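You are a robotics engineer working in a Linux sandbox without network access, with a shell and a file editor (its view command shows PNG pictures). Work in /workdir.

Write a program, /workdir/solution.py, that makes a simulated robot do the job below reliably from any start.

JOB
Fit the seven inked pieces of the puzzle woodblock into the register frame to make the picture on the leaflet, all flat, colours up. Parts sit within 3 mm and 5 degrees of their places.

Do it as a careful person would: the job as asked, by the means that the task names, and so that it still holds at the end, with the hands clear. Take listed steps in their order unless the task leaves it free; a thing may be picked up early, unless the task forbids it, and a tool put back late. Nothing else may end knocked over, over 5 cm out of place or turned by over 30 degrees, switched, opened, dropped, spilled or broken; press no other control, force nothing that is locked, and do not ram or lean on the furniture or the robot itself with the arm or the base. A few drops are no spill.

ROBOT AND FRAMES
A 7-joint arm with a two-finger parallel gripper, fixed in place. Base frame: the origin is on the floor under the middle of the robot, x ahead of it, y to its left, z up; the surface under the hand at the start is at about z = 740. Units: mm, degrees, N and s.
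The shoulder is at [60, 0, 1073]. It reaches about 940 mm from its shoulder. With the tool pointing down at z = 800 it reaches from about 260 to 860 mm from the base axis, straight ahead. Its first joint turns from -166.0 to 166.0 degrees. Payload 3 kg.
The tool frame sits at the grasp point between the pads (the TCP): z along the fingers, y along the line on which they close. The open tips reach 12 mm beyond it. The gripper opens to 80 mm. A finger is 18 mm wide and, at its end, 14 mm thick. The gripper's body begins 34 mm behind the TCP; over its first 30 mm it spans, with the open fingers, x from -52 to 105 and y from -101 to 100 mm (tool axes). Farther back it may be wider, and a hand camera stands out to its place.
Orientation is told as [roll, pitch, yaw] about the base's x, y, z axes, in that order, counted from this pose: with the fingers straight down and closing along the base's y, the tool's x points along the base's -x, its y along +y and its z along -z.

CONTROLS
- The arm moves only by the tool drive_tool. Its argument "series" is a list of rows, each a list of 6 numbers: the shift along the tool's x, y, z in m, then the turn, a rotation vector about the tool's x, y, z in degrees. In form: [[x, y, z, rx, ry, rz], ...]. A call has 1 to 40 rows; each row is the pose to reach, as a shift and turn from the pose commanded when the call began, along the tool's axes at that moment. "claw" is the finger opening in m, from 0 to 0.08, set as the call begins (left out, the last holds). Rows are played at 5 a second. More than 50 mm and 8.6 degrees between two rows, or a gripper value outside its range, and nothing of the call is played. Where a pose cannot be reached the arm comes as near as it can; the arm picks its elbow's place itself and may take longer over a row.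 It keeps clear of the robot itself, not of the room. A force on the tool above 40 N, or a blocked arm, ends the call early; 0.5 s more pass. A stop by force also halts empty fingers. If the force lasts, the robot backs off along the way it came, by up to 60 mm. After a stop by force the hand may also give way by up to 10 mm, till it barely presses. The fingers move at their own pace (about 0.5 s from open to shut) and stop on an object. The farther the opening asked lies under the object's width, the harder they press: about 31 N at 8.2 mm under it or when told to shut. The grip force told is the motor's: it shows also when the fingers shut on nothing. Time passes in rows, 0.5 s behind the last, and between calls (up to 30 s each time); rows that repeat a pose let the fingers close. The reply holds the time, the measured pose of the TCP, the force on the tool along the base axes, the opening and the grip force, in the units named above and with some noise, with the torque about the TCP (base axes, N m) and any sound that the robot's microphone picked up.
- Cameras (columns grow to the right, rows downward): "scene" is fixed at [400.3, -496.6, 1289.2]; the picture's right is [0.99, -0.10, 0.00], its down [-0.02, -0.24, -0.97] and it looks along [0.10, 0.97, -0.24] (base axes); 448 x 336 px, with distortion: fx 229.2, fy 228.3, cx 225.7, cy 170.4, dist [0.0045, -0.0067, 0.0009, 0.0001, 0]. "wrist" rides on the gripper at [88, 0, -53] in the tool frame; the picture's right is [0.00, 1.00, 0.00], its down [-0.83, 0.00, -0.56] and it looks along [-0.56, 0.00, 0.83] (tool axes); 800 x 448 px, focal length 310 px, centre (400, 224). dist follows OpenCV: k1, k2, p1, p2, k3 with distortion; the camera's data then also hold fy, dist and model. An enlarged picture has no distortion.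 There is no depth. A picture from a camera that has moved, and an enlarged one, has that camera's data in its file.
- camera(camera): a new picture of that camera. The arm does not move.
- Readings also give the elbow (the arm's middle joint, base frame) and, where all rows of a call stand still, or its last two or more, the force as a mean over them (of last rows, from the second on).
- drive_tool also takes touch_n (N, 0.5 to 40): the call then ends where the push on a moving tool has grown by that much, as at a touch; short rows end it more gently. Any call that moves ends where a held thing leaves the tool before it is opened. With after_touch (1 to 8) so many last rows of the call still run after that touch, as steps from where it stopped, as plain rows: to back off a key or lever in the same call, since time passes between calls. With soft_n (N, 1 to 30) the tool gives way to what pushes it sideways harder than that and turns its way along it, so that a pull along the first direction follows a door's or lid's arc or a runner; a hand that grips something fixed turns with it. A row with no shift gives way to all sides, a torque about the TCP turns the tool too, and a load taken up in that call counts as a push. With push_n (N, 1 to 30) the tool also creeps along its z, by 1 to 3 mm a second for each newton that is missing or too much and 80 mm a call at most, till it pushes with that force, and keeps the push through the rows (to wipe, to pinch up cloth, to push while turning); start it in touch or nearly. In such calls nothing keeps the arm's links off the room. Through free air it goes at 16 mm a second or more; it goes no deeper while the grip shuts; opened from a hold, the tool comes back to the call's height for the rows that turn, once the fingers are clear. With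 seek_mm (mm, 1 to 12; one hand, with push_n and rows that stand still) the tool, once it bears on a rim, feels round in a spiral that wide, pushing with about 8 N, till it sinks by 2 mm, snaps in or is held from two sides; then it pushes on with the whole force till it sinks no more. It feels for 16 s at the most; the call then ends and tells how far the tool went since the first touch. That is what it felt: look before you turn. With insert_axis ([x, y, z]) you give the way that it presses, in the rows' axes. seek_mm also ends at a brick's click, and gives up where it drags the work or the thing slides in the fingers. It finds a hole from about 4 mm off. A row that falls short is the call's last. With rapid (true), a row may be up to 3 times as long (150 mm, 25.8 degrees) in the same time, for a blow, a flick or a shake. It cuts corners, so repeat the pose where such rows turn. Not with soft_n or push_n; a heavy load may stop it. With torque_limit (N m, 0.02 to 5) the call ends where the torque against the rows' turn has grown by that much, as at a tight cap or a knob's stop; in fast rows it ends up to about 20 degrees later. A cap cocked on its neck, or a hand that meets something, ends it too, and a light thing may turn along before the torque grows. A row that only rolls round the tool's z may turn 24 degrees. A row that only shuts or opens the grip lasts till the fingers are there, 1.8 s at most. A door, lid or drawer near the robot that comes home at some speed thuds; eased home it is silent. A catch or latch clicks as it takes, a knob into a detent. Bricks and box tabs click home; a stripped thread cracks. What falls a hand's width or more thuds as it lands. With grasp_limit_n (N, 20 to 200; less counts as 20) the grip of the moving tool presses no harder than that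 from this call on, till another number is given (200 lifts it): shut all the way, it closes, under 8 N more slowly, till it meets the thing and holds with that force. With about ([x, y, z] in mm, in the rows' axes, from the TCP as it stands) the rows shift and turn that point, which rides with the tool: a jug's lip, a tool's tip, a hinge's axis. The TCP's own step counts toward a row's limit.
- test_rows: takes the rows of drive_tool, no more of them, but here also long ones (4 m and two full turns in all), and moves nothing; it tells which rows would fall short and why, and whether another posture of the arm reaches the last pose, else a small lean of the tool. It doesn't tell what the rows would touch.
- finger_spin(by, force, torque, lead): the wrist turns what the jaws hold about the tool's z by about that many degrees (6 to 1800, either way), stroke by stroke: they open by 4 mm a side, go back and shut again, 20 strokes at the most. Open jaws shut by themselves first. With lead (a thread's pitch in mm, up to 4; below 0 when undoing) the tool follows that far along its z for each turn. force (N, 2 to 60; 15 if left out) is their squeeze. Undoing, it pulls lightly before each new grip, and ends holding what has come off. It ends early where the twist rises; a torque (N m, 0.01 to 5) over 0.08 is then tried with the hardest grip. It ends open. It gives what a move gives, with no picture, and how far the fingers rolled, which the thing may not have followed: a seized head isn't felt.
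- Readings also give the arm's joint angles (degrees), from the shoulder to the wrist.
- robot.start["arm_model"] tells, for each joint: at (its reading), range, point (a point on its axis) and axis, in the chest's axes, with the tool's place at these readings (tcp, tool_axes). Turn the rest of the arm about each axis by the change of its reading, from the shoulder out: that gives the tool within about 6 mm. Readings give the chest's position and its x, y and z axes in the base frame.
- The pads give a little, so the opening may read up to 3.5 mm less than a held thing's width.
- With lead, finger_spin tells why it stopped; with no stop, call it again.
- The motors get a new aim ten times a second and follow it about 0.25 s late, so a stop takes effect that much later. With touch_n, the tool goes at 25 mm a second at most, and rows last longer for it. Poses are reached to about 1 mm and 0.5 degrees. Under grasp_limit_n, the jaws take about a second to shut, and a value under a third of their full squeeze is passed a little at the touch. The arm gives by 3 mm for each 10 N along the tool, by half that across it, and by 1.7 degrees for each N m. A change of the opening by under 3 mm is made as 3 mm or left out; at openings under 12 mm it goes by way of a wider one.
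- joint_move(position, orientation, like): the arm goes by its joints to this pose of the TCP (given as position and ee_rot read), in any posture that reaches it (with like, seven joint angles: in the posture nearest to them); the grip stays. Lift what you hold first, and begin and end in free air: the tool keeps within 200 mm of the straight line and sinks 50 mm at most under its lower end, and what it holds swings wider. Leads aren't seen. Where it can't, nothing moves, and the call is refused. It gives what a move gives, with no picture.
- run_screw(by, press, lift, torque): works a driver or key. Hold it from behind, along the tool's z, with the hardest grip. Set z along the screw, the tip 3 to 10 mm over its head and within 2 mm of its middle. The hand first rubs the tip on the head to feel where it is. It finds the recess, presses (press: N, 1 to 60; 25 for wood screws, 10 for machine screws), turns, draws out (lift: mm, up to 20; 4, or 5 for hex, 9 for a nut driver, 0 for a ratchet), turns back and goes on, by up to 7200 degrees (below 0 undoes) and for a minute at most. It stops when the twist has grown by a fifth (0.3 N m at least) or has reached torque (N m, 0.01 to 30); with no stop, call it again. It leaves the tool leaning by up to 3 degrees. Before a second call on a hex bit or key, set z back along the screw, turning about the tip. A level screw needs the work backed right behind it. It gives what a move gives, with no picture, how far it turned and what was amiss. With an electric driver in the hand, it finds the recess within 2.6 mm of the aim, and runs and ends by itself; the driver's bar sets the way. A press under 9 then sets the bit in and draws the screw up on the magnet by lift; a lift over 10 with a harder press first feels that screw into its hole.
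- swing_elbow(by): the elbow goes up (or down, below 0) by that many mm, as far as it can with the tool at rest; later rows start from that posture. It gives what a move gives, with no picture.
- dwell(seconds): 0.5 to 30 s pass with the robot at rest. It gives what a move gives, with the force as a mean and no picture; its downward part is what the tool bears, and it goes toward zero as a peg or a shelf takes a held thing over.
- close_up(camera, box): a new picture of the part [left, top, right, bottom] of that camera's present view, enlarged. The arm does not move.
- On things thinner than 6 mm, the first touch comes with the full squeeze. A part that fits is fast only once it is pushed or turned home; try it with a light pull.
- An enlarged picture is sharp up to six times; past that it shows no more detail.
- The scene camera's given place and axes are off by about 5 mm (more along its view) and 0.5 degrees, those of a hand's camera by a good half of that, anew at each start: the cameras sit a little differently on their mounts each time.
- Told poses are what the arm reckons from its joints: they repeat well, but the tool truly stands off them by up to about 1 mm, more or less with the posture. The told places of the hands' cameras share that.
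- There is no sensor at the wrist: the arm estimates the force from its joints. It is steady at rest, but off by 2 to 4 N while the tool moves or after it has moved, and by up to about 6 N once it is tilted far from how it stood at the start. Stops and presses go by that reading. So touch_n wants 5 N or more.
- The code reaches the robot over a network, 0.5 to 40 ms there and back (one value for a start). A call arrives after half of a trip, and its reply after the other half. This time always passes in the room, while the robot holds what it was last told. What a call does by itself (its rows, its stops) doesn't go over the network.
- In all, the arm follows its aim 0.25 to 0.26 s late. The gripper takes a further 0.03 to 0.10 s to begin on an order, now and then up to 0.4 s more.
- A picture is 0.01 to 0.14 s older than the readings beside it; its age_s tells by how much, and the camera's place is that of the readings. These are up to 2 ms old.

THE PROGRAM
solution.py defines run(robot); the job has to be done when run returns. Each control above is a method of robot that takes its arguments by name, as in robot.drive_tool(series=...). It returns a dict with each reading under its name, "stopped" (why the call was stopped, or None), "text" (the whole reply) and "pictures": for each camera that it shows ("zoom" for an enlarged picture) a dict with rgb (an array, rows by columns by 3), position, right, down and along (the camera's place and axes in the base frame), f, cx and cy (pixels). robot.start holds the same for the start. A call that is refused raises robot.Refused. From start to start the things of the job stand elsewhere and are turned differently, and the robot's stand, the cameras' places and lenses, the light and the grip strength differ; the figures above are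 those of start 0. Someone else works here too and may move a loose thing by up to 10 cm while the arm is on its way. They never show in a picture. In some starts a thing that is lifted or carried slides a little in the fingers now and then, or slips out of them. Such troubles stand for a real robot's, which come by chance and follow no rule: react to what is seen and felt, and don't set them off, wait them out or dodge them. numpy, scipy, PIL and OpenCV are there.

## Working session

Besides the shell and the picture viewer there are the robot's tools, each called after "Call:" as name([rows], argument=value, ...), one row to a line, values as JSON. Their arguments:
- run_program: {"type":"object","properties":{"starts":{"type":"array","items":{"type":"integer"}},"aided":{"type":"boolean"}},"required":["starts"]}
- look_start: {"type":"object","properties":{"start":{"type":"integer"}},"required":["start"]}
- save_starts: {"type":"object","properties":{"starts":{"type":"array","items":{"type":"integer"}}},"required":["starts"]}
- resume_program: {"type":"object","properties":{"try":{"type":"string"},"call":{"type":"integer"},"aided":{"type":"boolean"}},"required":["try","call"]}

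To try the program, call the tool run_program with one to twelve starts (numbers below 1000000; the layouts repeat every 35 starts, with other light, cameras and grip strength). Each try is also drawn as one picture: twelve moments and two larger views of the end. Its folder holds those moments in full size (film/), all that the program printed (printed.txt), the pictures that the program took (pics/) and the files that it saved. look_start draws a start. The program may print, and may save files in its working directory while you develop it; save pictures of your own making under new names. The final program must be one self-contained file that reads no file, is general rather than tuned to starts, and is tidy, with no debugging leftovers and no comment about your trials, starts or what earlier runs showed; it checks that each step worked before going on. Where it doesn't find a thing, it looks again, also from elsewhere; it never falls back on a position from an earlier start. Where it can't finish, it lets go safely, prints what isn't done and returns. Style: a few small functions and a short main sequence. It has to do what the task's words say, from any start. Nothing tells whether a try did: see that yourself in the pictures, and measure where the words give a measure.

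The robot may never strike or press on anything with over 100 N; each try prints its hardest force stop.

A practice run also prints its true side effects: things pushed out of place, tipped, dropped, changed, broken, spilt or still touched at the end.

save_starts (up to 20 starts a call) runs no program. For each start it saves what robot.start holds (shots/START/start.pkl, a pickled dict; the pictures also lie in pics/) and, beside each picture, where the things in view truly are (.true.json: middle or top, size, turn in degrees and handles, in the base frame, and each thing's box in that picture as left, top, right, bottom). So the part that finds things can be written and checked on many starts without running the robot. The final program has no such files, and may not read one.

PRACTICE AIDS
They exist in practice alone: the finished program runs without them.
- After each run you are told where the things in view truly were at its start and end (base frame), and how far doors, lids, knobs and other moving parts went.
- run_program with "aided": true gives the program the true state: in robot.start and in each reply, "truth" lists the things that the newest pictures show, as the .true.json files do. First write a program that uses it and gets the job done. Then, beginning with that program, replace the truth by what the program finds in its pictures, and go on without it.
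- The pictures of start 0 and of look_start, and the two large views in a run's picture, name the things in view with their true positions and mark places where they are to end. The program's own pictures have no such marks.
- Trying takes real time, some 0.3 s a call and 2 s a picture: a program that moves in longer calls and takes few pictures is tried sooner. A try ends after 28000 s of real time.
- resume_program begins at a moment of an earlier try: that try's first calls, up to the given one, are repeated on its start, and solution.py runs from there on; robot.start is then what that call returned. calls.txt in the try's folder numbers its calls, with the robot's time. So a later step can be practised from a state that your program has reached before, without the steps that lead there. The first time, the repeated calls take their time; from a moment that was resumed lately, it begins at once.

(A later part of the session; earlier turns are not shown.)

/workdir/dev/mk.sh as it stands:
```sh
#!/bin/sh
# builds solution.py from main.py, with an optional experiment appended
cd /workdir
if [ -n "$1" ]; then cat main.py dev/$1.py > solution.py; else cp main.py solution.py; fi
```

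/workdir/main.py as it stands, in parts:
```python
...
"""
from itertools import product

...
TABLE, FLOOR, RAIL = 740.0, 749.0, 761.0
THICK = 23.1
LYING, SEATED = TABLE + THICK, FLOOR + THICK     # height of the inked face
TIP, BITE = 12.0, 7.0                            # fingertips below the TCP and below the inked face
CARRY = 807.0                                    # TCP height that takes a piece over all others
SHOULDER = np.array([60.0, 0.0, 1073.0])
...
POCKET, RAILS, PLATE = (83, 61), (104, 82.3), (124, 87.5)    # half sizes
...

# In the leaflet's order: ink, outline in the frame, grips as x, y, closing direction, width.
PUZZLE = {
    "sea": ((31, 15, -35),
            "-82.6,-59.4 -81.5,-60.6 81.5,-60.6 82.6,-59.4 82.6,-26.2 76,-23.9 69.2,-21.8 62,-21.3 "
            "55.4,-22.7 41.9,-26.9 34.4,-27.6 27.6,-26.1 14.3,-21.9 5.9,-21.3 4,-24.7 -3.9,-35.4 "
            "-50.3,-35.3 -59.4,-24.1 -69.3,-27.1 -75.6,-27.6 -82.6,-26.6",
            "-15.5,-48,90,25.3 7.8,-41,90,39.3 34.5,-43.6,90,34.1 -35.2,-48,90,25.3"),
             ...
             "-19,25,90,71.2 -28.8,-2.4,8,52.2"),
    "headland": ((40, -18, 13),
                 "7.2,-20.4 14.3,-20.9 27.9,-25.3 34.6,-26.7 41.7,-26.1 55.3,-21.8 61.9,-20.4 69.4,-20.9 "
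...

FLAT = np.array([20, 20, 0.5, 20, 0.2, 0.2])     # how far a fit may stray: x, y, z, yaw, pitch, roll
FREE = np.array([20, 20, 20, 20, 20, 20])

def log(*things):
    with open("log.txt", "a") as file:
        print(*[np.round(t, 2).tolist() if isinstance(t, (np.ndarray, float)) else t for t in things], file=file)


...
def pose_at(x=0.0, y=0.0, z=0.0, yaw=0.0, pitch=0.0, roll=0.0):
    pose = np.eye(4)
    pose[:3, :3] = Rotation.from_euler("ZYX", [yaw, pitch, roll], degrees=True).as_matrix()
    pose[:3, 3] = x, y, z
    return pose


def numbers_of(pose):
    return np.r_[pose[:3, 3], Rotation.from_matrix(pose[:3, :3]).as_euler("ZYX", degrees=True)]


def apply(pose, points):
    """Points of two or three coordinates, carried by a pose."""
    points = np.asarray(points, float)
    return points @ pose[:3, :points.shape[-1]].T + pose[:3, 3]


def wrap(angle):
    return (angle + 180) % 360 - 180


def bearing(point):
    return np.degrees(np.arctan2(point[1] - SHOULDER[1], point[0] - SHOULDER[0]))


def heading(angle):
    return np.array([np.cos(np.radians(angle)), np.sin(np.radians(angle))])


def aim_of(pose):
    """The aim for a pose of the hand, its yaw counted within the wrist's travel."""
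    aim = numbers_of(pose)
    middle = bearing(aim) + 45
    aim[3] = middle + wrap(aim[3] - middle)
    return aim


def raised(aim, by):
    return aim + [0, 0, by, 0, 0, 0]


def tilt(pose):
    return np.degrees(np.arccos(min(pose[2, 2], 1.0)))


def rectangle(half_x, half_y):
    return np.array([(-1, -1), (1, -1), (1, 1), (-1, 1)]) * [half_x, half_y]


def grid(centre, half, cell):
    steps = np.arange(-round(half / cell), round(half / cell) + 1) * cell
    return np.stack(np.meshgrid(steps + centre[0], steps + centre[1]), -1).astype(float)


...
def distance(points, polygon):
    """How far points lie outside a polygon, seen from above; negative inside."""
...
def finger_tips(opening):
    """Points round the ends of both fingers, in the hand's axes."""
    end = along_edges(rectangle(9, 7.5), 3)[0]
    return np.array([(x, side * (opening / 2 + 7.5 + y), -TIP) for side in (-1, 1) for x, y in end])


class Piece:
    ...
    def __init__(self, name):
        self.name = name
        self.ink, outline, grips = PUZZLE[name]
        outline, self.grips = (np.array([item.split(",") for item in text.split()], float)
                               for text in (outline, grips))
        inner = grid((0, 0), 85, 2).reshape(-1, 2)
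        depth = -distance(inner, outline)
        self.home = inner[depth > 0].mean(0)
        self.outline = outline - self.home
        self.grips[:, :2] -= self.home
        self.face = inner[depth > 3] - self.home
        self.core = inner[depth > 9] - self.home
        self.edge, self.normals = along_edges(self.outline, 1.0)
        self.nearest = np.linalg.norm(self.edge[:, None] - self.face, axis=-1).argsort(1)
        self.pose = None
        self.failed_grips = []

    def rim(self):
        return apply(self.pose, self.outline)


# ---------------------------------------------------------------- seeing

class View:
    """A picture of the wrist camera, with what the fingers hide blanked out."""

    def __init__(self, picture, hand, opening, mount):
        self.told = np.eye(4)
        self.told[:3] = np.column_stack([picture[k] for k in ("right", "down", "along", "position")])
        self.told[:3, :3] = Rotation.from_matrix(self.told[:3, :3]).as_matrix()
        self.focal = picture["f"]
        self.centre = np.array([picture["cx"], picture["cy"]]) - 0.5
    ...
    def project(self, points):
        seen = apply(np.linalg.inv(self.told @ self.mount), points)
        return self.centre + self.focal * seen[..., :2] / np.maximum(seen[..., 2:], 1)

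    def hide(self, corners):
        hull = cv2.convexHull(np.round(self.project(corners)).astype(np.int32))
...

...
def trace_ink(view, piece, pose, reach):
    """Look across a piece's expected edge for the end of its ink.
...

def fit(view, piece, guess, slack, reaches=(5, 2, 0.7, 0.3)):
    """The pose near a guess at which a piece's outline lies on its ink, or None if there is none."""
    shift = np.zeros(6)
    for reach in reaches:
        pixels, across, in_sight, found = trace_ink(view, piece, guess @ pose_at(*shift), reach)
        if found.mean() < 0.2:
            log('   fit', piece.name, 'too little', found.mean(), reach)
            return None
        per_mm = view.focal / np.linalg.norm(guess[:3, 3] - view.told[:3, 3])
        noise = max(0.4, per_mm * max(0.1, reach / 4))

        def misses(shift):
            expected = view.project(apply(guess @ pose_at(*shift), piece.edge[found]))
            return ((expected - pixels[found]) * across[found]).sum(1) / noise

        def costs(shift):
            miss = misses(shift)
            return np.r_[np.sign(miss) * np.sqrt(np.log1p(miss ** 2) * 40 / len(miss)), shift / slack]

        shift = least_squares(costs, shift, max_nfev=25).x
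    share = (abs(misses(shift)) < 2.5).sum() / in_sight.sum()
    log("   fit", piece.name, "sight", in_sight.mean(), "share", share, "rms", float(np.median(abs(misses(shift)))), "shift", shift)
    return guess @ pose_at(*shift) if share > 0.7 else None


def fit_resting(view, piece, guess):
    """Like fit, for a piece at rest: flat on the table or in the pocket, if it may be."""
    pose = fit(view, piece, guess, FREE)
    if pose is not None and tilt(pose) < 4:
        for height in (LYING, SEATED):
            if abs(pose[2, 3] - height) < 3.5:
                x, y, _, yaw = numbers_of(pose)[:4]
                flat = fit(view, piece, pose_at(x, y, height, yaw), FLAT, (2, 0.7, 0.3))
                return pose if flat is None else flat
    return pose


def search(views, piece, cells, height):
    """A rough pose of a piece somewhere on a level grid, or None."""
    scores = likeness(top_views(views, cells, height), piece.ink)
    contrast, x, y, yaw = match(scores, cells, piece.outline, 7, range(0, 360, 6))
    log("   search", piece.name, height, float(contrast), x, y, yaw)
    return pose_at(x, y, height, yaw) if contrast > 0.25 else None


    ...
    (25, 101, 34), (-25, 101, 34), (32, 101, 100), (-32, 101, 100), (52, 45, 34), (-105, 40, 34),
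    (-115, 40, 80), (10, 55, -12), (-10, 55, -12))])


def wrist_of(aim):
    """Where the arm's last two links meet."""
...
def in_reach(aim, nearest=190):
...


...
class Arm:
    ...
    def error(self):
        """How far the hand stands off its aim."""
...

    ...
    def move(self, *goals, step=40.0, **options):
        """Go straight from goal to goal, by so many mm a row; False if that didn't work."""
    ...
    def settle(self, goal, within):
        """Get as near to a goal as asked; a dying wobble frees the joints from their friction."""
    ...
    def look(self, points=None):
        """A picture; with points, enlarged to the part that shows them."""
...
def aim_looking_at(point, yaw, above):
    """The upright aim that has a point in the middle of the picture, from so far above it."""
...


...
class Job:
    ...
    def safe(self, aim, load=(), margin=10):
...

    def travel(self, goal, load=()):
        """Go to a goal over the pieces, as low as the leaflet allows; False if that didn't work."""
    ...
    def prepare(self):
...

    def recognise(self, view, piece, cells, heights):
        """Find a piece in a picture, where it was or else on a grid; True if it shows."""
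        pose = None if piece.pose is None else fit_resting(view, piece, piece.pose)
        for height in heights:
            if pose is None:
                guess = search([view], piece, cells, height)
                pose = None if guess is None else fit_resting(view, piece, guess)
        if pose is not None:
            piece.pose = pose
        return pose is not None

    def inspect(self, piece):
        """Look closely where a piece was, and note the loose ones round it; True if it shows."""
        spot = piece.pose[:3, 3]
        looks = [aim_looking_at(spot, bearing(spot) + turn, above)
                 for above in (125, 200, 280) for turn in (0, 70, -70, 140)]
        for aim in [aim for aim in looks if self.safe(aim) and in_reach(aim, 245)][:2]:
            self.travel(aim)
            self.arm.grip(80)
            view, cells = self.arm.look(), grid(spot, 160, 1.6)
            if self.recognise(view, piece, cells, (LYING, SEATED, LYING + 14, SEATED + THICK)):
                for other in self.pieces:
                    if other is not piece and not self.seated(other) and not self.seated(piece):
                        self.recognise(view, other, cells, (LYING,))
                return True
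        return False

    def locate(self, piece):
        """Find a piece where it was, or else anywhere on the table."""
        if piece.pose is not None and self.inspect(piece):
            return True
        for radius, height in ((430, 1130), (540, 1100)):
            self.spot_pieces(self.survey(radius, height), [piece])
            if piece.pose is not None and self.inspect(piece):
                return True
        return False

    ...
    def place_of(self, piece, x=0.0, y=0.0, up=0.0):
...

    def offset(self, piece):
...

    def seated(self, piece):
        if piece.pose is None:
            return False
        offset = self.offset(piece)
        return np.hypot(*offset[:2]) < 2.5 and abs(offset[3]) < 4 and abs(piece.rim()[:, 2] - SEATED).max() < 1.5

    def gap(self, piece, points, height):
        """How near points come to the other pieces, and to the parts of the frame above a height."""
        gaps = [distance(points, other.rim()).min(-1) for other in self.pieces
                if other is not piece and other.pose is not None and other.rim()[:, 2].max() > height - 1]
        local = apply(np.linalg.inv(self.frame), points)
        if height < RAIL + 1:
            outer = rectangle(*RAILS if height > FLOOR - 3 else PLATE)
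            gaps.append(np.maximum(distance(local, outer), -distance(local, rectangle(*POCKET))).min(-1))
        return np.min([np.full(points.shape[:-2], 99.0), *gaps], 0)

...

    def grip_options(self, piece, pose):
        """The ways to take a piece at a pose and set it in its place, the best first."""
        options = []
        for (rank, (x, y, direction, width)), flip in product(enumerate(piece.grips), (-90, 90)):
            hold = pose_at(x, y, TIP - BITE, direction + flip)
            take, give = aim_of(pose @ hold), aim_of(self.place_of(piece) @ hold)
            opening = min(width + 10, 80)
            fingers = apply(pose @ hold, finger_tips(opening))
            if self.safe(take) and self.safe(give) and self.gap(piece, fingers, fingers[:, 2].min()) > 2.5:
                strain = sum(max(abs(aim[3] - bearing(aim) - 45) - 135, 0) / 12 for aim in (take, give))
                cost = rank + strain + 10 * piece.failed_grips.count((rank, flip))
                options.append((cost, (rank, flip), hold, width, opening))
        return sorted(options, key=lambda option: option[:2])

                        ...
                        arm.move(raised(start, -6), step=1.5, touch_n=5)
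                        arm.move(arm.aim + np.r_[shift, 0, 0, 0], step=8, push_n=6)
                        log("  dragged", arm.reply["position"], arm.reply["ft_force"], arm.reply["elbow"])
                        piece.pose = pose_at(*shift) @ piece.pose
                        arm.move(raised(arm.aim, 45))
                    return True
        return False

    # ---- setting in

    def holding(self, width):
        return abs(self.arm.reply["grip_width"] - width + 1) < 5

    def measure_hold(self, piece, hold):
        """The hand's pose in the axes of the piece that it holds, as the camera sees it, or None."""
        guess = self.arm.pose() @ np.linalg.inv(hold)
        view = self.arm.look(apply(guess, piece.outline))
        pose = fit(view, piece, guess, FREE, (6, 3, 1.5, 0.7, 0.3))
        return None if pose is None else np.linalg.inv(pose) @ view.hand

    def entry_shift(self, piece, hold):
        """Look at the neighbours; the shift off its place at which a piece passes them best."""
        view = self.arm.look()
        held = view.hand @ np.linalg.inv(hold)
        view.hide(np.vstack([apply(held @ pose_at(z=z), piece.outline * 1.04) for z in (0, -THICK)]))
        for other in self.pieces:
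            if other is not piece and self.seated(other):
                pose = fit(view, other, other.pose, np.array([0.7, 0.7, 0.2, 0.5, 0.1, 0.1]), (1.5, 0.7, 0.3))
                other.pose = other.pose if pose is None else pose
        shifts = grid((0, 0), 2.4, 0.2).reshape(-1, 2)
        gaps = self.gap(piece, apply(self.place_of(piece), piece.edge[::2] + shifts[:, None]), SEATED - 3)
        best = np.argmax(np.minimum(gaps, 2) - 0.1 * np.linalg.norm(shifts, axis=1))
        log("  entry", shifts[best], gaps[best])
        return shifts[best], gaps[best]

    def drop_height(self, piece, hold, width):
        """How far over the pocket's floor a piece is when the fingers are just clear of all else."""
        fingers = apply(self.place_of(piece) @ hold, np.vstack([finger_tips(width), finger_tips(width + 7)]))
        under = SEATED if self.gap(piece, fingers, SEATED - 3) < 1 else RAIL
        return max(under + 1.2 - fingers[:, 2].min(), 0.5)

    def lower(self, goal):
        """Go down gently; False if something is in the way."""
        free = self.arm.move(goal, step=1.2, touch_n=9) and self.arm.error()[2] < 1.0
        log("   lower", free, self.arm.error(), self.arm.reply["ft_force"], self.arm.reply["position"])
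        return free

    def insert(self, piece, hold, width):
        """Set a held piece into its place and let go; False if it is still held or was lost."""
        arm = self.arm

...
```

```bash
cd /workdir && grep -h "TRIAL" runs/016_start3/log.txt runs/016_start0/log.txt
```

```text
TRIAL hull 0 (2, 0, 0) got [1.24, 0.41, -0.12] hand [1.14, 0.62, 0.1] 0.28 [-1.8, 4.8, 6.9]
TRIAL hull 0 (-2, 0, 0) got [-1.35, -0.12, 0.1] hand [-1.83, 0.21, -0.1] 0.55 [-2.5, -1.3, 8.1]
TRIAL hull 0 (0, 2, 0) got [-0.01, 2.05, -0.02] hand [0.0, 1.91, 0.0] 0.38 [-4.5, 0.2, 9.2]
TRIAL hull 0 (0, -1, 0) got [0.22, -0.67, 0.2] hand [0.0, 0.0, 0.0] 0.28 [-1.5, 1.9, 8.2]
TRIAL hull 0 (0, 0, 5) got [-0.23, 0.39, 2.24] hand [-0.05, 0.5, 4.6] 0.48 [-2.0, 0.1, 7.9]
TRIAL hull 0 (0, 0, -5) got [0.38, 0.3, -2.06] hand [-0.03, 0.5, -4.8] 0.58 [-1.5, 2.4, 8.1]
TRIAL hull 0 (2, 2, 4) got [1.17, 2.38, 4.05] hand [0.97, 2.5, 4.1] 0.26 [-3.7, 2.2, 9.3]
TRIAL hull 0 (-2, -3, -4) got [-1.34, -1.64, -1.48] hand [-0.97, -1.22, -4.0] 0.87 [0.6, -2.0, 9.1]
TRIAL hull 24 (2, 0, 0) got [1.36, 0.5, 0.07] hand [0.78, 0.44, 0.1] 0.32 [-1.9, 4.2, 8.8]
TRIAL hull 24 (-2, 0, 0) got [-1.2, 0.31, -0.12] hand [-0.92, 0.45, -0.1] 0.28 [-1.9, -1.4, 7.9]
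TRIAL hull 24 (0, 2, 0) got [0.51, 2.24, 0.07] hand [0.07, 2.61, 0.1] 0.37 [-3.9, 2.1, 9.1]
TRIAL hull 24 (0, -1, 0) got [-0.05, -1.01, -0.21] hand [0.1, -0.09, 0.0] 0.51 [-1.8, 2.4, 7.5]
TRIAL hull 24 (0, 0, 5) got [-0.26, 0.81, 5.0] hand [-0.67, 1.27, 5.1] 0.41 [-1.4, -0.4, 7.7]
TRIAL hull 24 (0, 0, -5) got [-0.49, 0.35, -4.27] hand [0.12, 0.7, -5.1] 0.04 [-1.4, 1.3, 9.5]
TRIAL hull 24 (2, 2, 4) got [1.89, 1.75, 3.91] hand [2.04, 1.59, 3.9] 0.63 [-3.1, 2.8, 7.9]
TRIAL hull 24 (-2, -3, -4) got [-1.47, -3.05, -3.57] hand [-1.57, -2.56, -4.1] 0.39 [0.6, -0.4, 6.2]
TRIAL sun 0 (2, 0, 0) got [1.84, 0.06, -0.05] hand [0.91, -0.0, 0.1] 0.45 [-1.6, 5.6, 9.4]
TRIAL sun 0 (-2, 0, 0) got [-0.68, 0.64, -0.06] hand [-0.35, 0.46, 0.0] 0.18 [-4.2, -0.7, 9.8]
TRIAL sun 0 (0, 2, 0) got [0.09, 1.08, 0.0] hand [0.13, 1.52, 0.0] 0.31 [-3.9, 1.1, 7.6]
TRIAL sun 0 (0, -1, 0) got [-0.37, -0.55, -0.02] hand [-0.06, -0.41, 0.0] 0.25 [-0.1, 1.5, 5.6]
TRIAL sun 0 (0, 0, 5) got [0.25, 0.15, 4.96] hand [-0.15, 0.49, 5.0] 0.2 [-0.8, 2.0, 6.4]
TRIAL sun 0 (0, 0, -5) got [-0.45, 0.56, -4.91] hand [0.08, 0.7, -4.9] 0.21 [-2.8, 1.5, 7.5]
TRIAL sun 0 (2, 2, 4) got [2.48, 2.2, 3.66] hand [1.46, 2.27, 3.8] 0.28 [-0.2, 2.6, 6.9]
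TRIAL sun 0 (-2, -3, -4) got [-1.83, -2.36, -2.84] hand [-0.82, -1.84, -3.8] 0.18 [1.9, -2.0, 7.7]
TRIAL sun 4 (2, 0, 0) got [1.29, -0.08, 0.03] hand [0.62, -0.14, 0.0] 0.1 [-2.5, 4.6, 8.6]
TRIAL sun 4 (-2, 0, 0) got [-1.21, 0.32, 0.01] hand [-1.13, 0.29, -0.1] 0.17 [-2.0, -1.2, 8.2]
TRIAL sun 4 (0, 2, 0) got [0.1, 1.17, -0.05] hand [-0.03, 1.4, -0.0] -0.06 [-3.7, 2.9, 7.7]
TRIAL sun 4 (0, -1, 0) got [0.41, -0.26, -0.04] hand [0.03, -0.3, -0.0] 0.37 [-0.7, -0.1, 7.4]
TRIAL sun 4 (0, 0, 5) got [-0.08, 0.02, 5.32] hand [-0.03, 0.3, 5.4] 0.19 [-0.8, 3.3, 7.5]
TRIAL sun 4 (0, 0, -5) got [0.32, 0.81, -4.57] hand [0.3, 0.8, -4.6] 0.42 [-1.9, 0.4, 7.1]
TRIAL sun 4 (2, 2, 4) got [1.63, 2.0, 3.64] hand [1.8, 2.46, 3.7] 0.31 [-3.7, 3.9, 6.7]
TRIAL sun 4 (-2, -3, -4) got [-1.69, -2.1, -3.96] hand [-1.66, -2.13, -4.1] 0.19 [1.9, -0.3, 7.1]
TRIAL hull 0 (2, 0, 0) got [0.2, -0.45, -0.05] hand [0.28, -0.03, 0.1] 0.43 [-1.7, 1.2, 8.0]
TRIAL hull 0 (-2, 0, 0) got [-1.66, -0.03, 0.19] hand [-0.86, 0.6, -0.2] 0.14 [1.8, -3.4, 8.4]
TRIAL hull 0 (0, 2, 0) got [0.04, 0.98, -0.08] hand [0.2, 1.69, 0.0] 0.1 [-2.0, -3.5, 8.1]
TRIAL hull 0 (0, -1, 0) got [0.26, -0.03, -0.02] hand [0.0, 0.0, -0.0] 0.28 [-0.1, -0.5, 6.5]
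TRIAL hull 0 (0, 0, 5) got [-0.09, 0.08, 0.0] hand [-0.11, 0.3, 4.8] -0.14 [-0.3, 0.2, 7.6]
TRIAL hull 0 (0, 0, -5) got [-0.08, -0.54, -0.06] hand [0.09, 0.2, -4.8] 0.08 [-0.6, -0.5, 7.1]
TRIAL hull 0 (2, 2, 4) got [1.1, 1.57, 1.15] hand [0.52, 2.07, 4.2] 0.18 [-2.2, -1.4, 6.4]
TRIAL hull 0 (-2, -3, -4) got [-1.3, -2.2, -1.08] hand [-1.79, -1.61, -4.1] 0.34 [2.9, -1.3, 9.8]
TRIAL hull 24 (2, 0, 0) got [0.11, 0.35, 0.02] hand [0.43, 0.59, -0.0] 0.35 [-0.7, -0.4, 6.0]
TRIAL hull 24 (-2, 0, 0) got [-0.39, -0.11, -0.06] hand [-0.15, 0.52, 0.0] 0.26 [3.2, -4.6, 7.5]
TRIAL hull 24 (0, 2, 0) got [0.3, 1.29, 0.07] hand [0.23, 1.97, 0.0] 0.48 [-1.9, -4.1, 10.0]
TRIAL hull 24 (0, -1, 0) got [-0.3, -0.33, 0.16] hand [-0.08, -0.06, 0.0] 0.07 [-3.1, -2.2, 7.6]
TRIAL hull 24 (0, 0, 5) got [0.23, 0.28, 0.68] hand [0.33, 0.39, 5.0] 0.14 [-0.1, -1.1, 8.5]
TRIAL hull 24 (0, 0, -5) got [-0.23, -0.7, -0.87] hand [0.14, -0.02, -4.7] 0.04 [2.1, -0.9, 7.6]
TRIAL hull 24 (2, 2, 4) got [0.99, 1.18, 1.21] hand [1.86, 2.49, 3.9] 0.37 [-1.8, -1.8, 8.2]
TRIAL hull 24 (-2, -3, -4) got [-1.37, -1.79, 0.01] hand [-1.97, -2.37, -3.6] 0.48 [3.2, -0.9, 8.2]
```

```bash
cd /workdir
python3 - <<'E'
s=open('main.py').read()
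def rep(a,b):
    global s
    assert s.count(a)==1,a
    s=s.replace(a,b)
def between(a,b,new):
    global s
    i=s.index(a); j=s.index(b,i); s=s[:i]+new+s[j:]

# order, bites
import re
i=s.index('PUZZLE = {'); j=s.index('FLAT = ')
ns={}; exec(s[i:j],ns); P=ns['PUZZLE']
order=[("hull",8),("sea",8),("headland",5),("sail",5),("sky",8),("sun",4),("cloud",6)]
P['sea']=(P['sea'][0],P['sea'][1],"34.5,-43.6,90,34.1 7.8,-41,90,39.3 -15.5,-48,90,25.3")
import textwrap
txt='PUZZLE = {\n'
for n,b in order:
    ink,o,g=P[n]
    lines=textwrap.wrap(o,98)
    txt+=f'    "{n}": (\n        {ink}, {b}, "{g}",\n'+'\n'.join(f'        "{l}{" " if k<len(lines)-1 else ""}"' for k,l in enumerate(lines))+'),\n'
s=s[:i]+txt+'}\n\n'+s[j:]
rep("# In the leaflet's order: ink, outline in the frame, grips as x, y, closing direction, width.",
    "# In the order of the leaflet's steps: the ink; how far the fingertips go below the inked face;\n# grips as x, y, closing direction, width; the outline in the frame.")
rep("TIP, BITE = 12.0, 7.0                            # fingertips below the TCP and below the inked face\n","TIP = 12.0                                       # fingertips below the TCP\n")
rep("self.ink, outline, grips = PUZZLE[name]","self.ink, self.bite, grips, outline = PUZZLE[name]")
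rep("        self.core = inner[depth > 9] - self.home\n","")
rep('''        return apply(self.pose, self.outline)

''','''        return apply(self.pose, self.outline)

    def pinches(self):
        """Every fair way to take the piece across its outline, as x, y, closing direction, width."""
        for direction in range(0, 180, 15):
            along, across = self.edge @ heading(direction), self.edge @ heading(direction + 90)
            for middle in np.arange(across.min() + 6, across.max() - 6, 6):
                wide, narrow = (along[abs(across - middle) < half] for half in (10, 5))
                if np.ptp(wide) < 72 and np.ptp(wide) - np.ptp(narrow) < 3:
                    x, y, _ = apply(pose_at(yaw=direction), ((wide.max() + wide.min()) / 2, middle))
                    yield x, y, direction, np.ptp(wide)

''')
# fit with pivot
between("def fit(view, piece, guess, slack","def fit_resting",'''def fit(view, piece, guess, slack, reaches=(5, 2, 0.7, 0.3), axes=np.eye(4)):
    """The pose near a guess at which a piece's outline lies on its ink, and the share of it that does.

    slack tells how far the piece may stray along and about axes that are given in its own.
    """
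    def moved(shift):
        return guess @ axes @ pose_at(*shift) @ np.linalg.inv(axes)

    def misses(shift):
        expected = view.project(apply(moved(shift), piece.edge[found]))
        return ((expected - pixels[found]) * across[found]).sum(1) / noise

    def costs(shift):
        miss = misses(shift)
        return np.r_[np.sign(miss) * np.sqrt(np.log1p(miss ** 2) * 40 / len(miss)), shift / slack]

    shift = np.zeros(6)
    per_mm = view.focal / np.linalg.norm(guess[:3, 3] - view.told[:3, 3])
    for reach in reaches:
        pixels, across, in_sight, found = trace_ink(view, piece, moved(shift), reach)
        if found.mean() < 0.2:
            return guess, 0.0
        noise = max(0.4, per_mm * max(0.1, reach / 4))
        shift = least_squares(costs, shift, max_nfev=25).x
    share = (abs(misses(shift)) < 2.5).sum() / in_sight.sum()
    log("   fit", piece.name, "sight", in_sight.mean(), "share", share, "rms", float(np.median(abs(misses(shift)))), "shift", shift)
    return moved(shift), share


''')
between("def fit_resting","def search(",'''def fit_resting(view, piece, guess):
    """Like fit, for a piece at rest: flat on the table or in the pocket, if it may be."""
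    pose, share = fit(view, piece, guess, FREE)
    x, y, z, yaw = numbers_of(pose)[:4]
    height = min(LYING, SEATED, key=lambda height: abs(z - height))
    if share > 0.5 and tilt(pose) < 3.5 and abs(z - height) < 3:
        flat = fit(view, piece, pose_at(x, y, height, yaw), FLAT, (2, 0.7, 0.3))
        if flat[1] > share - 0.1:
            return flat
    return pose, share


''')
rep("FLAT = np.array([20, 20, 0.5, 20, 0.2, 0.2])     # how far a fit may stray: x, y, z, yaw, pitch, roll\n",
    "# How far a fit may stray: x, y, z, yaw, pitch, roll.\nFLAT = np.array([20, 20, 0.3, 20, 0.1, 0.1])\nHELD = np.array([10, 2, 5, 8, 10, 0.2])\nSET = np.array([1.5, 1.5, 0.2, 1.5, 0.1, 0.1])\n")
between("    def recognise(","    def inspect(",'''    def recognise(self, view, piece, cells, heights):
        """Find a piece in a picture, where it was or else on a grid; True if it shows."""
        pose, share = (None, 0) if piece.pose is None else fit_resting(view, piece, piece.pose)
        for height in heights:
            guess = search([view], piece, cells, height) if share < 0.93 else None
            if guess is not None:
                pose, share = max((pose, share), fit_resting(view, piece, guess), key=lambda found: found[1])
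        if share > 0.72:
            piece.pose = pose
        return share > 0.72

''')
between("    def inspect(","    def locate(",'''    def inspect(self, piece):
        """Look closely where a piece was, and note the others round it; True if it shows."""
        in_frame = self.in_pocket(piece)
        spot = (self.frame if in_frame else piece.pose)[:3, 3]
        looks = [aim_looking_at(spot, bearing(spot) + turn, above)
                 for above in (125, 200, 280) for turn in (0, 70, -70, 140)]
        for aim in [aim for aim in looks if self.safe(aim) and in_reach(aim, 245)][:2]:
            self.travel(aim)
            self.arm.grip(80)
            view = self.arm.look(apply(self.frame, rectangle(*RAILS)) if in_frame else None)
            cells = grid(spot, 160, 1.6)
            if self.recognise(view, piece, cells, (LYING, SEATED, LYING + 14, SEATED + THICK)):
                for other in self.pieces:
                    if other is not piece and self.in_pocket(other) == in_frame:
                        self.recognise(view, other, cells, (SEATED if in_frame else LYING,))
                return True
            in_frame = False
        return False

''')
between("    def seated(","    def gap(",'''    def stray(self, piece):
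        """How far a piece is off its place, at its worst corner and seen from above."""
        return np.linalg.norm((piece.rim() - apply(self.place_of(piece), piece.outline))[:, :2], axis=1).max()

    def in_pocket(self, piece):
        return piece.pose is not None and self.stray(piece) < 14 and piece.pose[2, 3] < SEATED + 12

    def flat(self, piece):
        return self.in_pocket(piece) and abs(piece.rim()[:, 2] - SEATED).max() < 1.5

    def seated(self, piece):
        return self.flat(piece) and np.hypot(*self.offset(piece)[:2]) < 2.5 and abs(self.offset(piece)[3]) < 3.8

''')
between("    def grip_options(","    # ---- setting in",'''    def can_take(self, piece, hand, opening):
        """Whether the hand has room at a pose, with its fingers round a piece."""
        fingers, body = apply(hand, finger_tips(opening)), apply(hand, HAND_BOTTOM)
        return (self.safe(aim_of(hand)) and body[:, 2].min() > TABLE + 6
                and self.gap(piece, fingers, fingers[:, 2].min()) > 2.5
                and self.gap(piece, body[body[:, 2] <= body[:, 2].min() + 12], body[:, 2].min() - 3) > 8)

    def grip_options(self, piece, pose):
        """The ways to take a piece at a pose and set it in its place, the best first."""
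        options = []
        for (rank, (x, y, direction, width)), flip in product(enumerate(piece.grips), (-90, 90)):
            hold = pose_at(x, y, TIP - piece.bite, direction + flip)
            take, give = aim_of(pose @ hold), aim_of(self.place_of(piece) @ hold)
            if self.safe(give) and self.can_take(piece, pose @ hold, min(width + 10, 80)):
                strain = sum(max(abs(aim[3] - bearing(aim) - 45) - 135, 0) / 12 for aim in (take, give))
                cost = 2 * rank + strain + 10 * piece.failed_grips.count((rank, flip))
                options.append((cost, (rank, flip), hold, width))
        return sorted(options, key=lambda option: option[:2])

    def take(self, piece, hold, width):
        """Close the fingers on a piece, after a last look at it; True if they have it."""
        arm, opening = self.arm, min(width + 10, 80)
        if not self.travel(raised(aim_of(piece.pose @ hold), 45)):
            return False
        arm.grip(opening)
        pose, share = fit_resting(arm.look(piece.rim()), piece, piece.pose)
        if share < 0.7 or np.linalg.norm(pose[:3, 3] - piece.pose[:3, 3]) > 4:
            log("  moved?", share)
            return False
        piece.pose = pose
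        goal = aim_of(pose @ hold)
        arm.settle(raised(goal, TIP + 7 - hold[2, 3]), 0.8)
        held = arm.move(goal, step=4, touch_n=7) and abs(arm.grip(0) - width + 1) < 4
        log("  take", piece.name, held, arm.reply["grip_width"], width, arm.reply["finger_force"], arm.error())
        if not held:
            self.let_go(opening)
        return held

    def let_go(self, opening):
        self.arm.grip(opening)
        return self.arm.move(raised(self.arm.aim, 35), step=15)

    def slides(self, piece):
        """Shifts over the table to where a piece can be taken, the shortest first."""
        edge = apply(piece.pose, piece.edge[::3])
        bottom = edge[:, 2].min() - THICK
        room = min(self.gap(piece, edge, bottom) - 0.7, 6)
        for length, angle in product((35, 60, 90, 120, 160, 200), sorted(range(-165, 181, 15), key=abs)):
            shift = np.r_[length * heading(bearing(piece.pose[:3, 3]) + 180 + angle), 0]
            path = edge + np.linspace(0, 1, length // 6)[:, None, None] * shift
            x, y, _ = apply(np.linalg.inv(self.leaflet), path).T
            to_leaflet = np.maximum(abs(x) - 210, abs(y - 96) - 97).min(0)
            if (distance(path[-1], self.area).max() < 25 and to_leaflet.min() > min(to_leaflet[0] - 0.7, 10)
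                    and self.gap(piece, path, bottom).min() > room
                    and all(self.grip_options(piece, pose_at(*shift * share) @ piece.pose) for share in (0.7, 1))):
                yield shift

    def fetch_plan(self, piece):
        """A grip, leaning if need be, and a shift that brings a piece to where it can be taken upright."""
        pinches = sorted(piece.pinches(), key=lambda pinch: np.hypot(*pinch[:2]))
        shifts = list(islice(self.slides(piece), 8))
        for lean, (x, y, direction, width), flip in product((0, 15, -15, 25, -25, 35, 42), pinches, (-90, 90)):
            hold = pose_at(x, y, -2, direction + flip, lean)
            key = (x, y, direction + flip, lean)
            if key not in piece.failed_grips and self.can_take(piece, piece.pose @ hold, min(width + 10, 80)):
                for shift in shifts:
                    way = [pose_at(*shift * share) @ piece.pose @ hold for share in np.linspace(0.1, 1, 10)]
                    if all(self.can_take(piece, hand, width + 6) for hand in way):
                        return key, hold, width, shift
        return None

    def fetch(self, piece):
        """Slide a piece over the table to where it can be taken; False if there is no way to."""
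        plan = self.fetch_plan(piece)
        if plan is None:
            return False
        key, hold, width, shift = plan
        log("  fetch", piece.name, np.array(key), width, shift)
        if self.take(piece, hold, width):
            start = self.arm.aim
            self.arm.move(raised(start, 1.5), start + np.r_[shift[:2], 1.5, 0, 0, 0], step=12)
            piece.pose = self.arm.pose() @ np.linalg.inv(hold)
            self.let_go(width + 12)
        else:
            piece.failed_grips.append(key)
        return True

''')
rep("from itertools import product","from itertools import islice, product")
rep('''    (-115, 40, 80), (10, 55, -12), (-10, 55, -12))])
''','''    (-115, 40, 80), (10, 55, -12), (-10, 55, -12))])
HAND_BOTTOM = np.array([(x, y, 34) for half_y, xs in ((100, (-25, 25)), (45, (-105, 52)))
                        for x in xs for y in np.linspace(-half_y, half_y, 9)])
''')
i=s.index("    def holding(")
s=s[:i]+'''    def holding(self, width):
        return abs(self.arm.reply["grip_width"] - width + 1) < 6

    def measure_hold(self, piece, hold):
        """The hand's pose in the axes of the piece that it holds, as the camera sees it, or None."""
        guess = self.arm.pose() @ np.linalg.inv(hold)
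        view = self.arm.look(apply(guess, piece.outline))
        pose, share = fit(view, piece, guess, HELD, (6, 3, 1.5, 0.7, 0.3), hold)
        return np.linalg.inv(pose) @ view.hand if share > 0.65 else None

    def measure_neighbours(self, piece, hold):
        """Look past a held piece at those in the pocket."""
        view = self.arm.look()
        held = view.hand @ np.linalg.inv(hold)
        view.hide(np.vstack([apply(held @ pose_at(z=z), piece.outline * 1.04) for z in (0, -THICK)]))
        for other in self.pieces:
            if other is not piece and self.flat(other):
                pose, share = fit(view, other, other.pose, SET, (1.5, 0.7, 0.3))
                if share > 0.75:
                    other.pose = pose

    def best_shift(self, piece, within, wanted, height):
        """The least shift off its place that gives a piece the wanted room at a height."""
        best = np.zeros(2)
        for half, cell in ((within, within / 6), (within / 6, 0.1)):
            shifts = grid(best, half, cell).reshape(-1, 2)
            gaps = self.gap(piece, apply(self.place_of(piece), piece.edge[::2] + shifts[:, None]), height)
            index = np.argmax(np.minimum(gaps, wanted) - 0.1 * np.linalg.norm(shifts, axis=1))
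            best = shifts[index]
        log("  shift", height, best, gaps[index])
        return best

    def drop_height(self, piece, hold, width):
        """How far over the pocket's floor a piece is when the fingers are just clear of all else."""
        fingers = apply(self.place_of(piece) @ hold, np.vstack([finger_tips(width), finger_tips(width + 7)]))
        under = SEATED if self.gap(piece, fingers, SEATED - 3) < 1 else RAIL
        return max(under + 0.2 - fingers[:, 2].min(), 0.0)

    def lower(self, goal):
        """Go down gently; False if something is in the way."""
        self.arm.move(goal, step=1.2, touch_n=9)
        log("   lower", numbers_of(self.arm.pose()) - goal, self.arm.reply["ft_force"])
        return self.arm.pose()[2, 3] < goal[2] + 1.5

    def insert(self, piece, hold, width):
        """Lift a held piece, set it into its place and let go; False if it is still held or was lost.

        It enters beside its place, clear of its neighbours, and moves over before it meets the rails.
        """
        arm = self.arm

        def aim(shift, up):
            return aim_of(self.place_of(piece, *shift, up) @ hold)

        load = apply(np.linalg.inv(hold) @ pose_at(z=-THICK), piece.outline)
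        if not (arm.move(raised(arm.aim, 28), step=10) and self.travel(aim((0, 0), THICK + 7), load)):
            return False
        for attempt in range(4):
            hold = self.measure_hold(piece, hold) if self.holding(width) else None
            if hold is None or tilt(hold) > 12 or self.drop_height(piece, hold, width) > 11:
                return False
            log("  hold", numbers_of(hold))
            self.measure_neighbours(piece, hold)
            entry = self.best_shift(piece, 7, 2 + attempt / 2, SEATED - 3)
            rest = self.best_shift(piece, 2, 0.4, RAIL - 3) if piece.name == "sun" else np.zeros(2)
            drop = self.drop_height(piece, hold, width)
            arm.settle(aim(entry, THICK + 3), 0.3)
            if self.lower(aim(entry, THICK - 6)):
                arm.move(aim(rest, THICK - 8), step=1.2)
                if self.lower(aim(rest, drop)) or arm.pose()[2, 3] < aim(rest, 9)[2]:
                    piece.pose = self.place_of(piece)
                    self.let_go(width + 6)
                    return True
            arm.move(raised(arm.aim, 12), aim((0, 0), THICK + 7), step=8)
        return False

    def put_back(self, piece, hold, width):
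        """Set a piece down where it was taken from, if it is still held."""
        arm = self.arm
        if self.holding(width):
            goal = aim_of(piece.pose @ hold)
            self.travel(raised(goal, 30), [(0, 0, -30)])
            arm.move(goal, step=3, touch_n=6)
        else:
            log("  LOST", piece.name, arm.pose()[:3, 3], arm.reply["time_s"])
            piece.pose = arm.pose() @ np.linalg.inv(hold)
        self.let_go(width + 10)

    def push_home(self, piece):
        """Push a piece in the pocket toward its place with the shut fingers; False if no push would help."""
        place, pushes = self.place_of(piece), []
        lying = apply(np.linalg.inv(place) @ piece.pose, piece.edge)[:, :2]
        for direction, flip in product(range(0, 360, 6), (0, 180)):
            def extent(edge, half):
                return (edge @ heading(direction))[abs(edge @ heading(direction + 90)) < half].max(initial=0)

            start, end = (place @ pose_at(*heading(direction) * (reach + 9), TIP - 8, direction + flip)
                          for reach in (extent(lying, 17) + 3, extent(piece.edge, 14) - 0.3))
            gain = extent(lying, 14) - extent(piece.edge, 14)
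            slant = extent(piece.edge, 14) - extent(piece.edge, 4)
            fingers = np.vstack([apply(hand, finger_tips(0)) for hand in (start, end)])
            if gain > 0.7 and slant < 2.5 and self.safe(aim_of(start)) and self.gap(piece, fingers, SEATED - 8) > 1:
                strain = abs(aim_of(start)[3] - bearing(start[:3, 3]) - 45) / 1000
                pushes.append((gain - 0.5 * slant - strain, direction, aim_of(start), aim_of(end)))
        if not pushes:
            return False
        gain, direction, start, end = max(pushes, key=lambda push: push[0])
        log("  push", piece.name, direction, gain)
        self.arm.grip(0)
        if self.travel(raised(start, 25)) and self.arm.move(start, step=4, touch_n=6):
            self.arm.move(end, step=1.2, touch_n=8)
            log("  pushed", numbers_of(self.arm.pose()) - end)
            self.arm.move(start, step=4)
        self.arm.move(raised(self.arm.aim, 25))
        return True

    def tidy(self):
        """Push home what has strayed in the pocket, so that there is room for the rest."""
        for piece in self.pieces:
            for _ in range(3):
                if not (self.flat(piece) and self.stray(piece) > 1.4 and self.push_home(piece) and self.inspect(piece)):
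                    break
                log("  after push", piece.name, self.offset(piece))

    def fit_in(self, piece):
        """Work on one piece until it is seen flat in the pocket."""
        for _ in range(7):
            if not self.locate(piece):
                return
            log("LOCATED", piece.name, numbers_of(piece.pose), "offset", self.offset(piece), "t", self.arm.reply["time_s"])
            if self.flat(piece):
                return
            options = self.grip_options(piece, piece.pose)
            if not options:
                if not self.fetch(piece):
                    return
                continue
            cost, grip, hold, width = options[0]
            log("  grip", cost, grip)
            if not self.take(piece, hold, width):
                piece.failed_grips.append(grip)
            elif not self.insert(piece, hold, width):
                self.put_back(piece, hold, width)


def run(robot):
    job = Job(robot)
    job.prepare()
    for piece in job.pieces:
        job.fit_in(piece)
        job.tidy()
    job.inspect(job.pieces[0])
    for piece in job.pieces:
        if piece.pose is not None:
            log("END", piece.name, job.seated(piece), job.offset(piece))
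    print(" ".join(f"{piece.name}:" + ("%.1f,%.1f,%.1f" % tuple(job.offset(piece)[[0, 1, 3]]) if job.seated(piece) else "NO") for piece in job.pieces))
'''
open('main.py','w').write(s)
E
dev/mk.sh; python3 -c "import main"
```

```text
(no output)
```

Call:
run_program(starts=[25,0,3,2])

```text
start 25: the program ran to its end; ended at 407 s after 245 calls; force stops 0; side effects: none; picture: runs/017_start25/film.png
truly, at the start (base frame, mm): sea piece middle [443.0, -402.0, 752.0], turned -162.0 degrees; hull piece middle [435.0, -211.0, 752.0], turned 40.0 degrees; sail piece middle [624.0, -302.0, 752.0], turned -91.0 degrees; headland piece middle [588.0, 134.0, 752.0], turned 78.0 degrees; sun piece middle [591.0, -490.0, 752.0], turned 3.0 degrees; sky piece middle [354.0, -1.0, 752.0], turned -63.0 degrees; cloud piece middle [730.0, 270.0, 752.0], turned 42.0 degrees; leaflet middle [860.0, -179.0, 873.0], turned -97.0 degrees
truly, at the end (base frame, mm): sea piece middle [569.0, -79.0, 761.0], turned -88.0 degrees; hull piece middle [586.0, -51.0, 761.0], turned -89.0 degrees; sail piece middle [633.0, -49.0, 761.0], turned -89.0 degrees; headland piece middle [606.0, -123.0, 761.0], turned -88.0 degrees; sun piece middle [632.0, -120.0, 761.0], turned -88.0 degrees; sky piece middle [636.0, -114.0, 761.0], turned -88.0 degrees; cloud piece middle [626.0, -24.0, 761.0], turned -88.0 degrees; leaflet middle [860.0, -179.0, 873.0], turned -97.0 degrees
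hull:0.4,-0.9,-0.2 sea:-0.0,-0.2,0.0 headland:NO sail:0.3,-1.4,-0.2 sky:0.6,-0.3,-0.1 sun:-0.2,-0.4,0.3 cloud:-0.4,-0.4,0.1

start 0: the program ran to its end; ended at 399 s after 245 calls; force stops 0; side effects: none; picture: runs/017_start0/film.png
truly, at the start (base frame, mm): sea piece middle [519.0, 252.0, 752.0], turned 51.0 degrees; hull piece middle [151.0, 408.0, 752.0], turned -141.0 degrees; sail piece middle [631.0, 380.0, 752.0], turned 50.0 degrees; headland piece middle [141.0, 625.0, 752.0], turned 144.0 degrees; sun piece middle [789.0, 328.0, 752.0], turned -119.0 degrees; sky piece middle [149.0, 786.0, 752.0], turned 144.0 degrees; cloud piece middle [277.0, 690.0, 752.0], turned 74.0 degrees
truly, at the end (base frame, mm): sea piece middle [445.0, 464.0, 761.0], turned -39.0 degrees; hull piece middle [436.0, 494.0, 761.0], turned -40.0 degrees; sail piece middle [467.0, 532.0, 761.0], turned -39.0 degrees; headland piece middle [502.0, 463.0, 761.0], turned -40.0 degrees; sun piece middle [518.0, 484.0, 761.0], turned -39.0 degrees; sky piece middle [515.0, 492.0, 761.0], turned -39.0 degrees; cloud piece middle [443.0, 541.0, 761.0], turned -39.0 degrees; leaflet middle [599.0, 778.0, 873.0], turned -39.0 degrees
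hull:0.7,-0.6,-1.0 sea:0.1,-0.4,0.0 headland:NO sail:0.9,0.3,0.0 sky:0.3,-0.5,0.1 sun:0.3,-0.0,0.2 cloud:1.6,-0.5,-0.1

start 3: the program ran to its end; ended at 474 s after 283 calls; force stops 0; side effects: none; picture: runs/017_start3/film.png
truly, at the start (base frame, mm): sea piece middle [661.0, -418.0, 752.0], turned 99.0 degrees; hull piece middle [754.0, 126.0, 752.0], turned 70.0 degrees; sail piece middle [411.0, -203.0, 752.0], turned -81.0 degrees; headland piece middle [581.0, 81.0, 752.0], turned 108.0 degrees; sun piece middle [507.0, -378.0, 752.0], turned -173.0 degrees; sky piece middle [738.0, -21.0, 752.0], turned 48.0 degrees; cloud piece middle [719.0, 239.0, 752.0], turned 141.0 degrees
truly, at the end (base frame, mm): sea piece middle [539.0, -109.0, 761.0], turned -96.0 degrees; hull piece middle [559.0, -85.0, 761.0], turned -97.0 degrees; sail piece middle [606.0, -89.0, 761.0], turned -96.0 degrees; headland piece middle [570.0, -157.0, 761.0], turned -96.0 degrees; sun piece middle [597.0, -159.0, 761.0], turned -99.0 degrees; sky piece middle [602.0, -152.0, 761.0], turned -96.0 degrees; cloud piece middle [601.0, -64.0, 761.0], turned -96.0 degrees; leaflet middle [897.0, -146.0, 873.0], turned -96.0 degrees
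hull:0.6,-0.7,-0.5 sea:0.0,-0.4,0.2 headland:NO sail:0.8,-1.1,-0.4 sky:0.2,0.5,0.1 sun:0.6,0.6,-2.8 cloud:1.6,-0.8,-0.7

start 2: the program ran to its end; ended at 377 s after 223 calls; force stops 0; side effects: none; picture: runs/017_start2/film.png
truly, at the start (base frame, mm): sea piece middle [720.0, -43.0, 752.0], turned -6.0 degrees; hull piece middle [422.0, 218.0, 752.0], turned -17.0 degrees; sail piece middle [387.0, 103.0, 752.0], turned -26.0 degrees; headland piece middle [478.0, 553.0, 752.0], turned -121.0 degrees; sun piece middle [828.0, -151.0, 752.0], turned 44.0 degrees; sky piece middle [611.0, 414.0, 752.0], turned 35.0 degrees; cloud piece middle [677.0, 644.0, 752.0], turned 85.0 degrees
truly, at the end (base frame, mm): sea piece middle [554.0, 213.0, 761.0], turned -85.0 degrees; hull piece middle [569.0, 242.0, 761.0], turned -85.0 degrees; sail piece middle [617.0, 247.0, 761.0], turned -85.0 degrees; headland piece middle [593.0, 172.0, 761.0], turned -85.0 degrees; sun piece middle [621.0, 175.0, 761.0], turned -84.0 degrees; sky piece middle [624.0, 182.0, 761.0], turned -85.0 degrees; cloud piece middle [677.0, 644.0, 752.0], turned 85.0 degrees; leaflet middle [912.0, 246.0, 873.0], turned -85.0 degrees
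hull:NO sea:-0.6,-0.1,-0.1 headland:-0.8,-1.0,-0.0 sail:0.1,0.1,-0.6 sky:0.4,0.5,0.1 sun:0.7,1.0,0.2 cloud:NO
```

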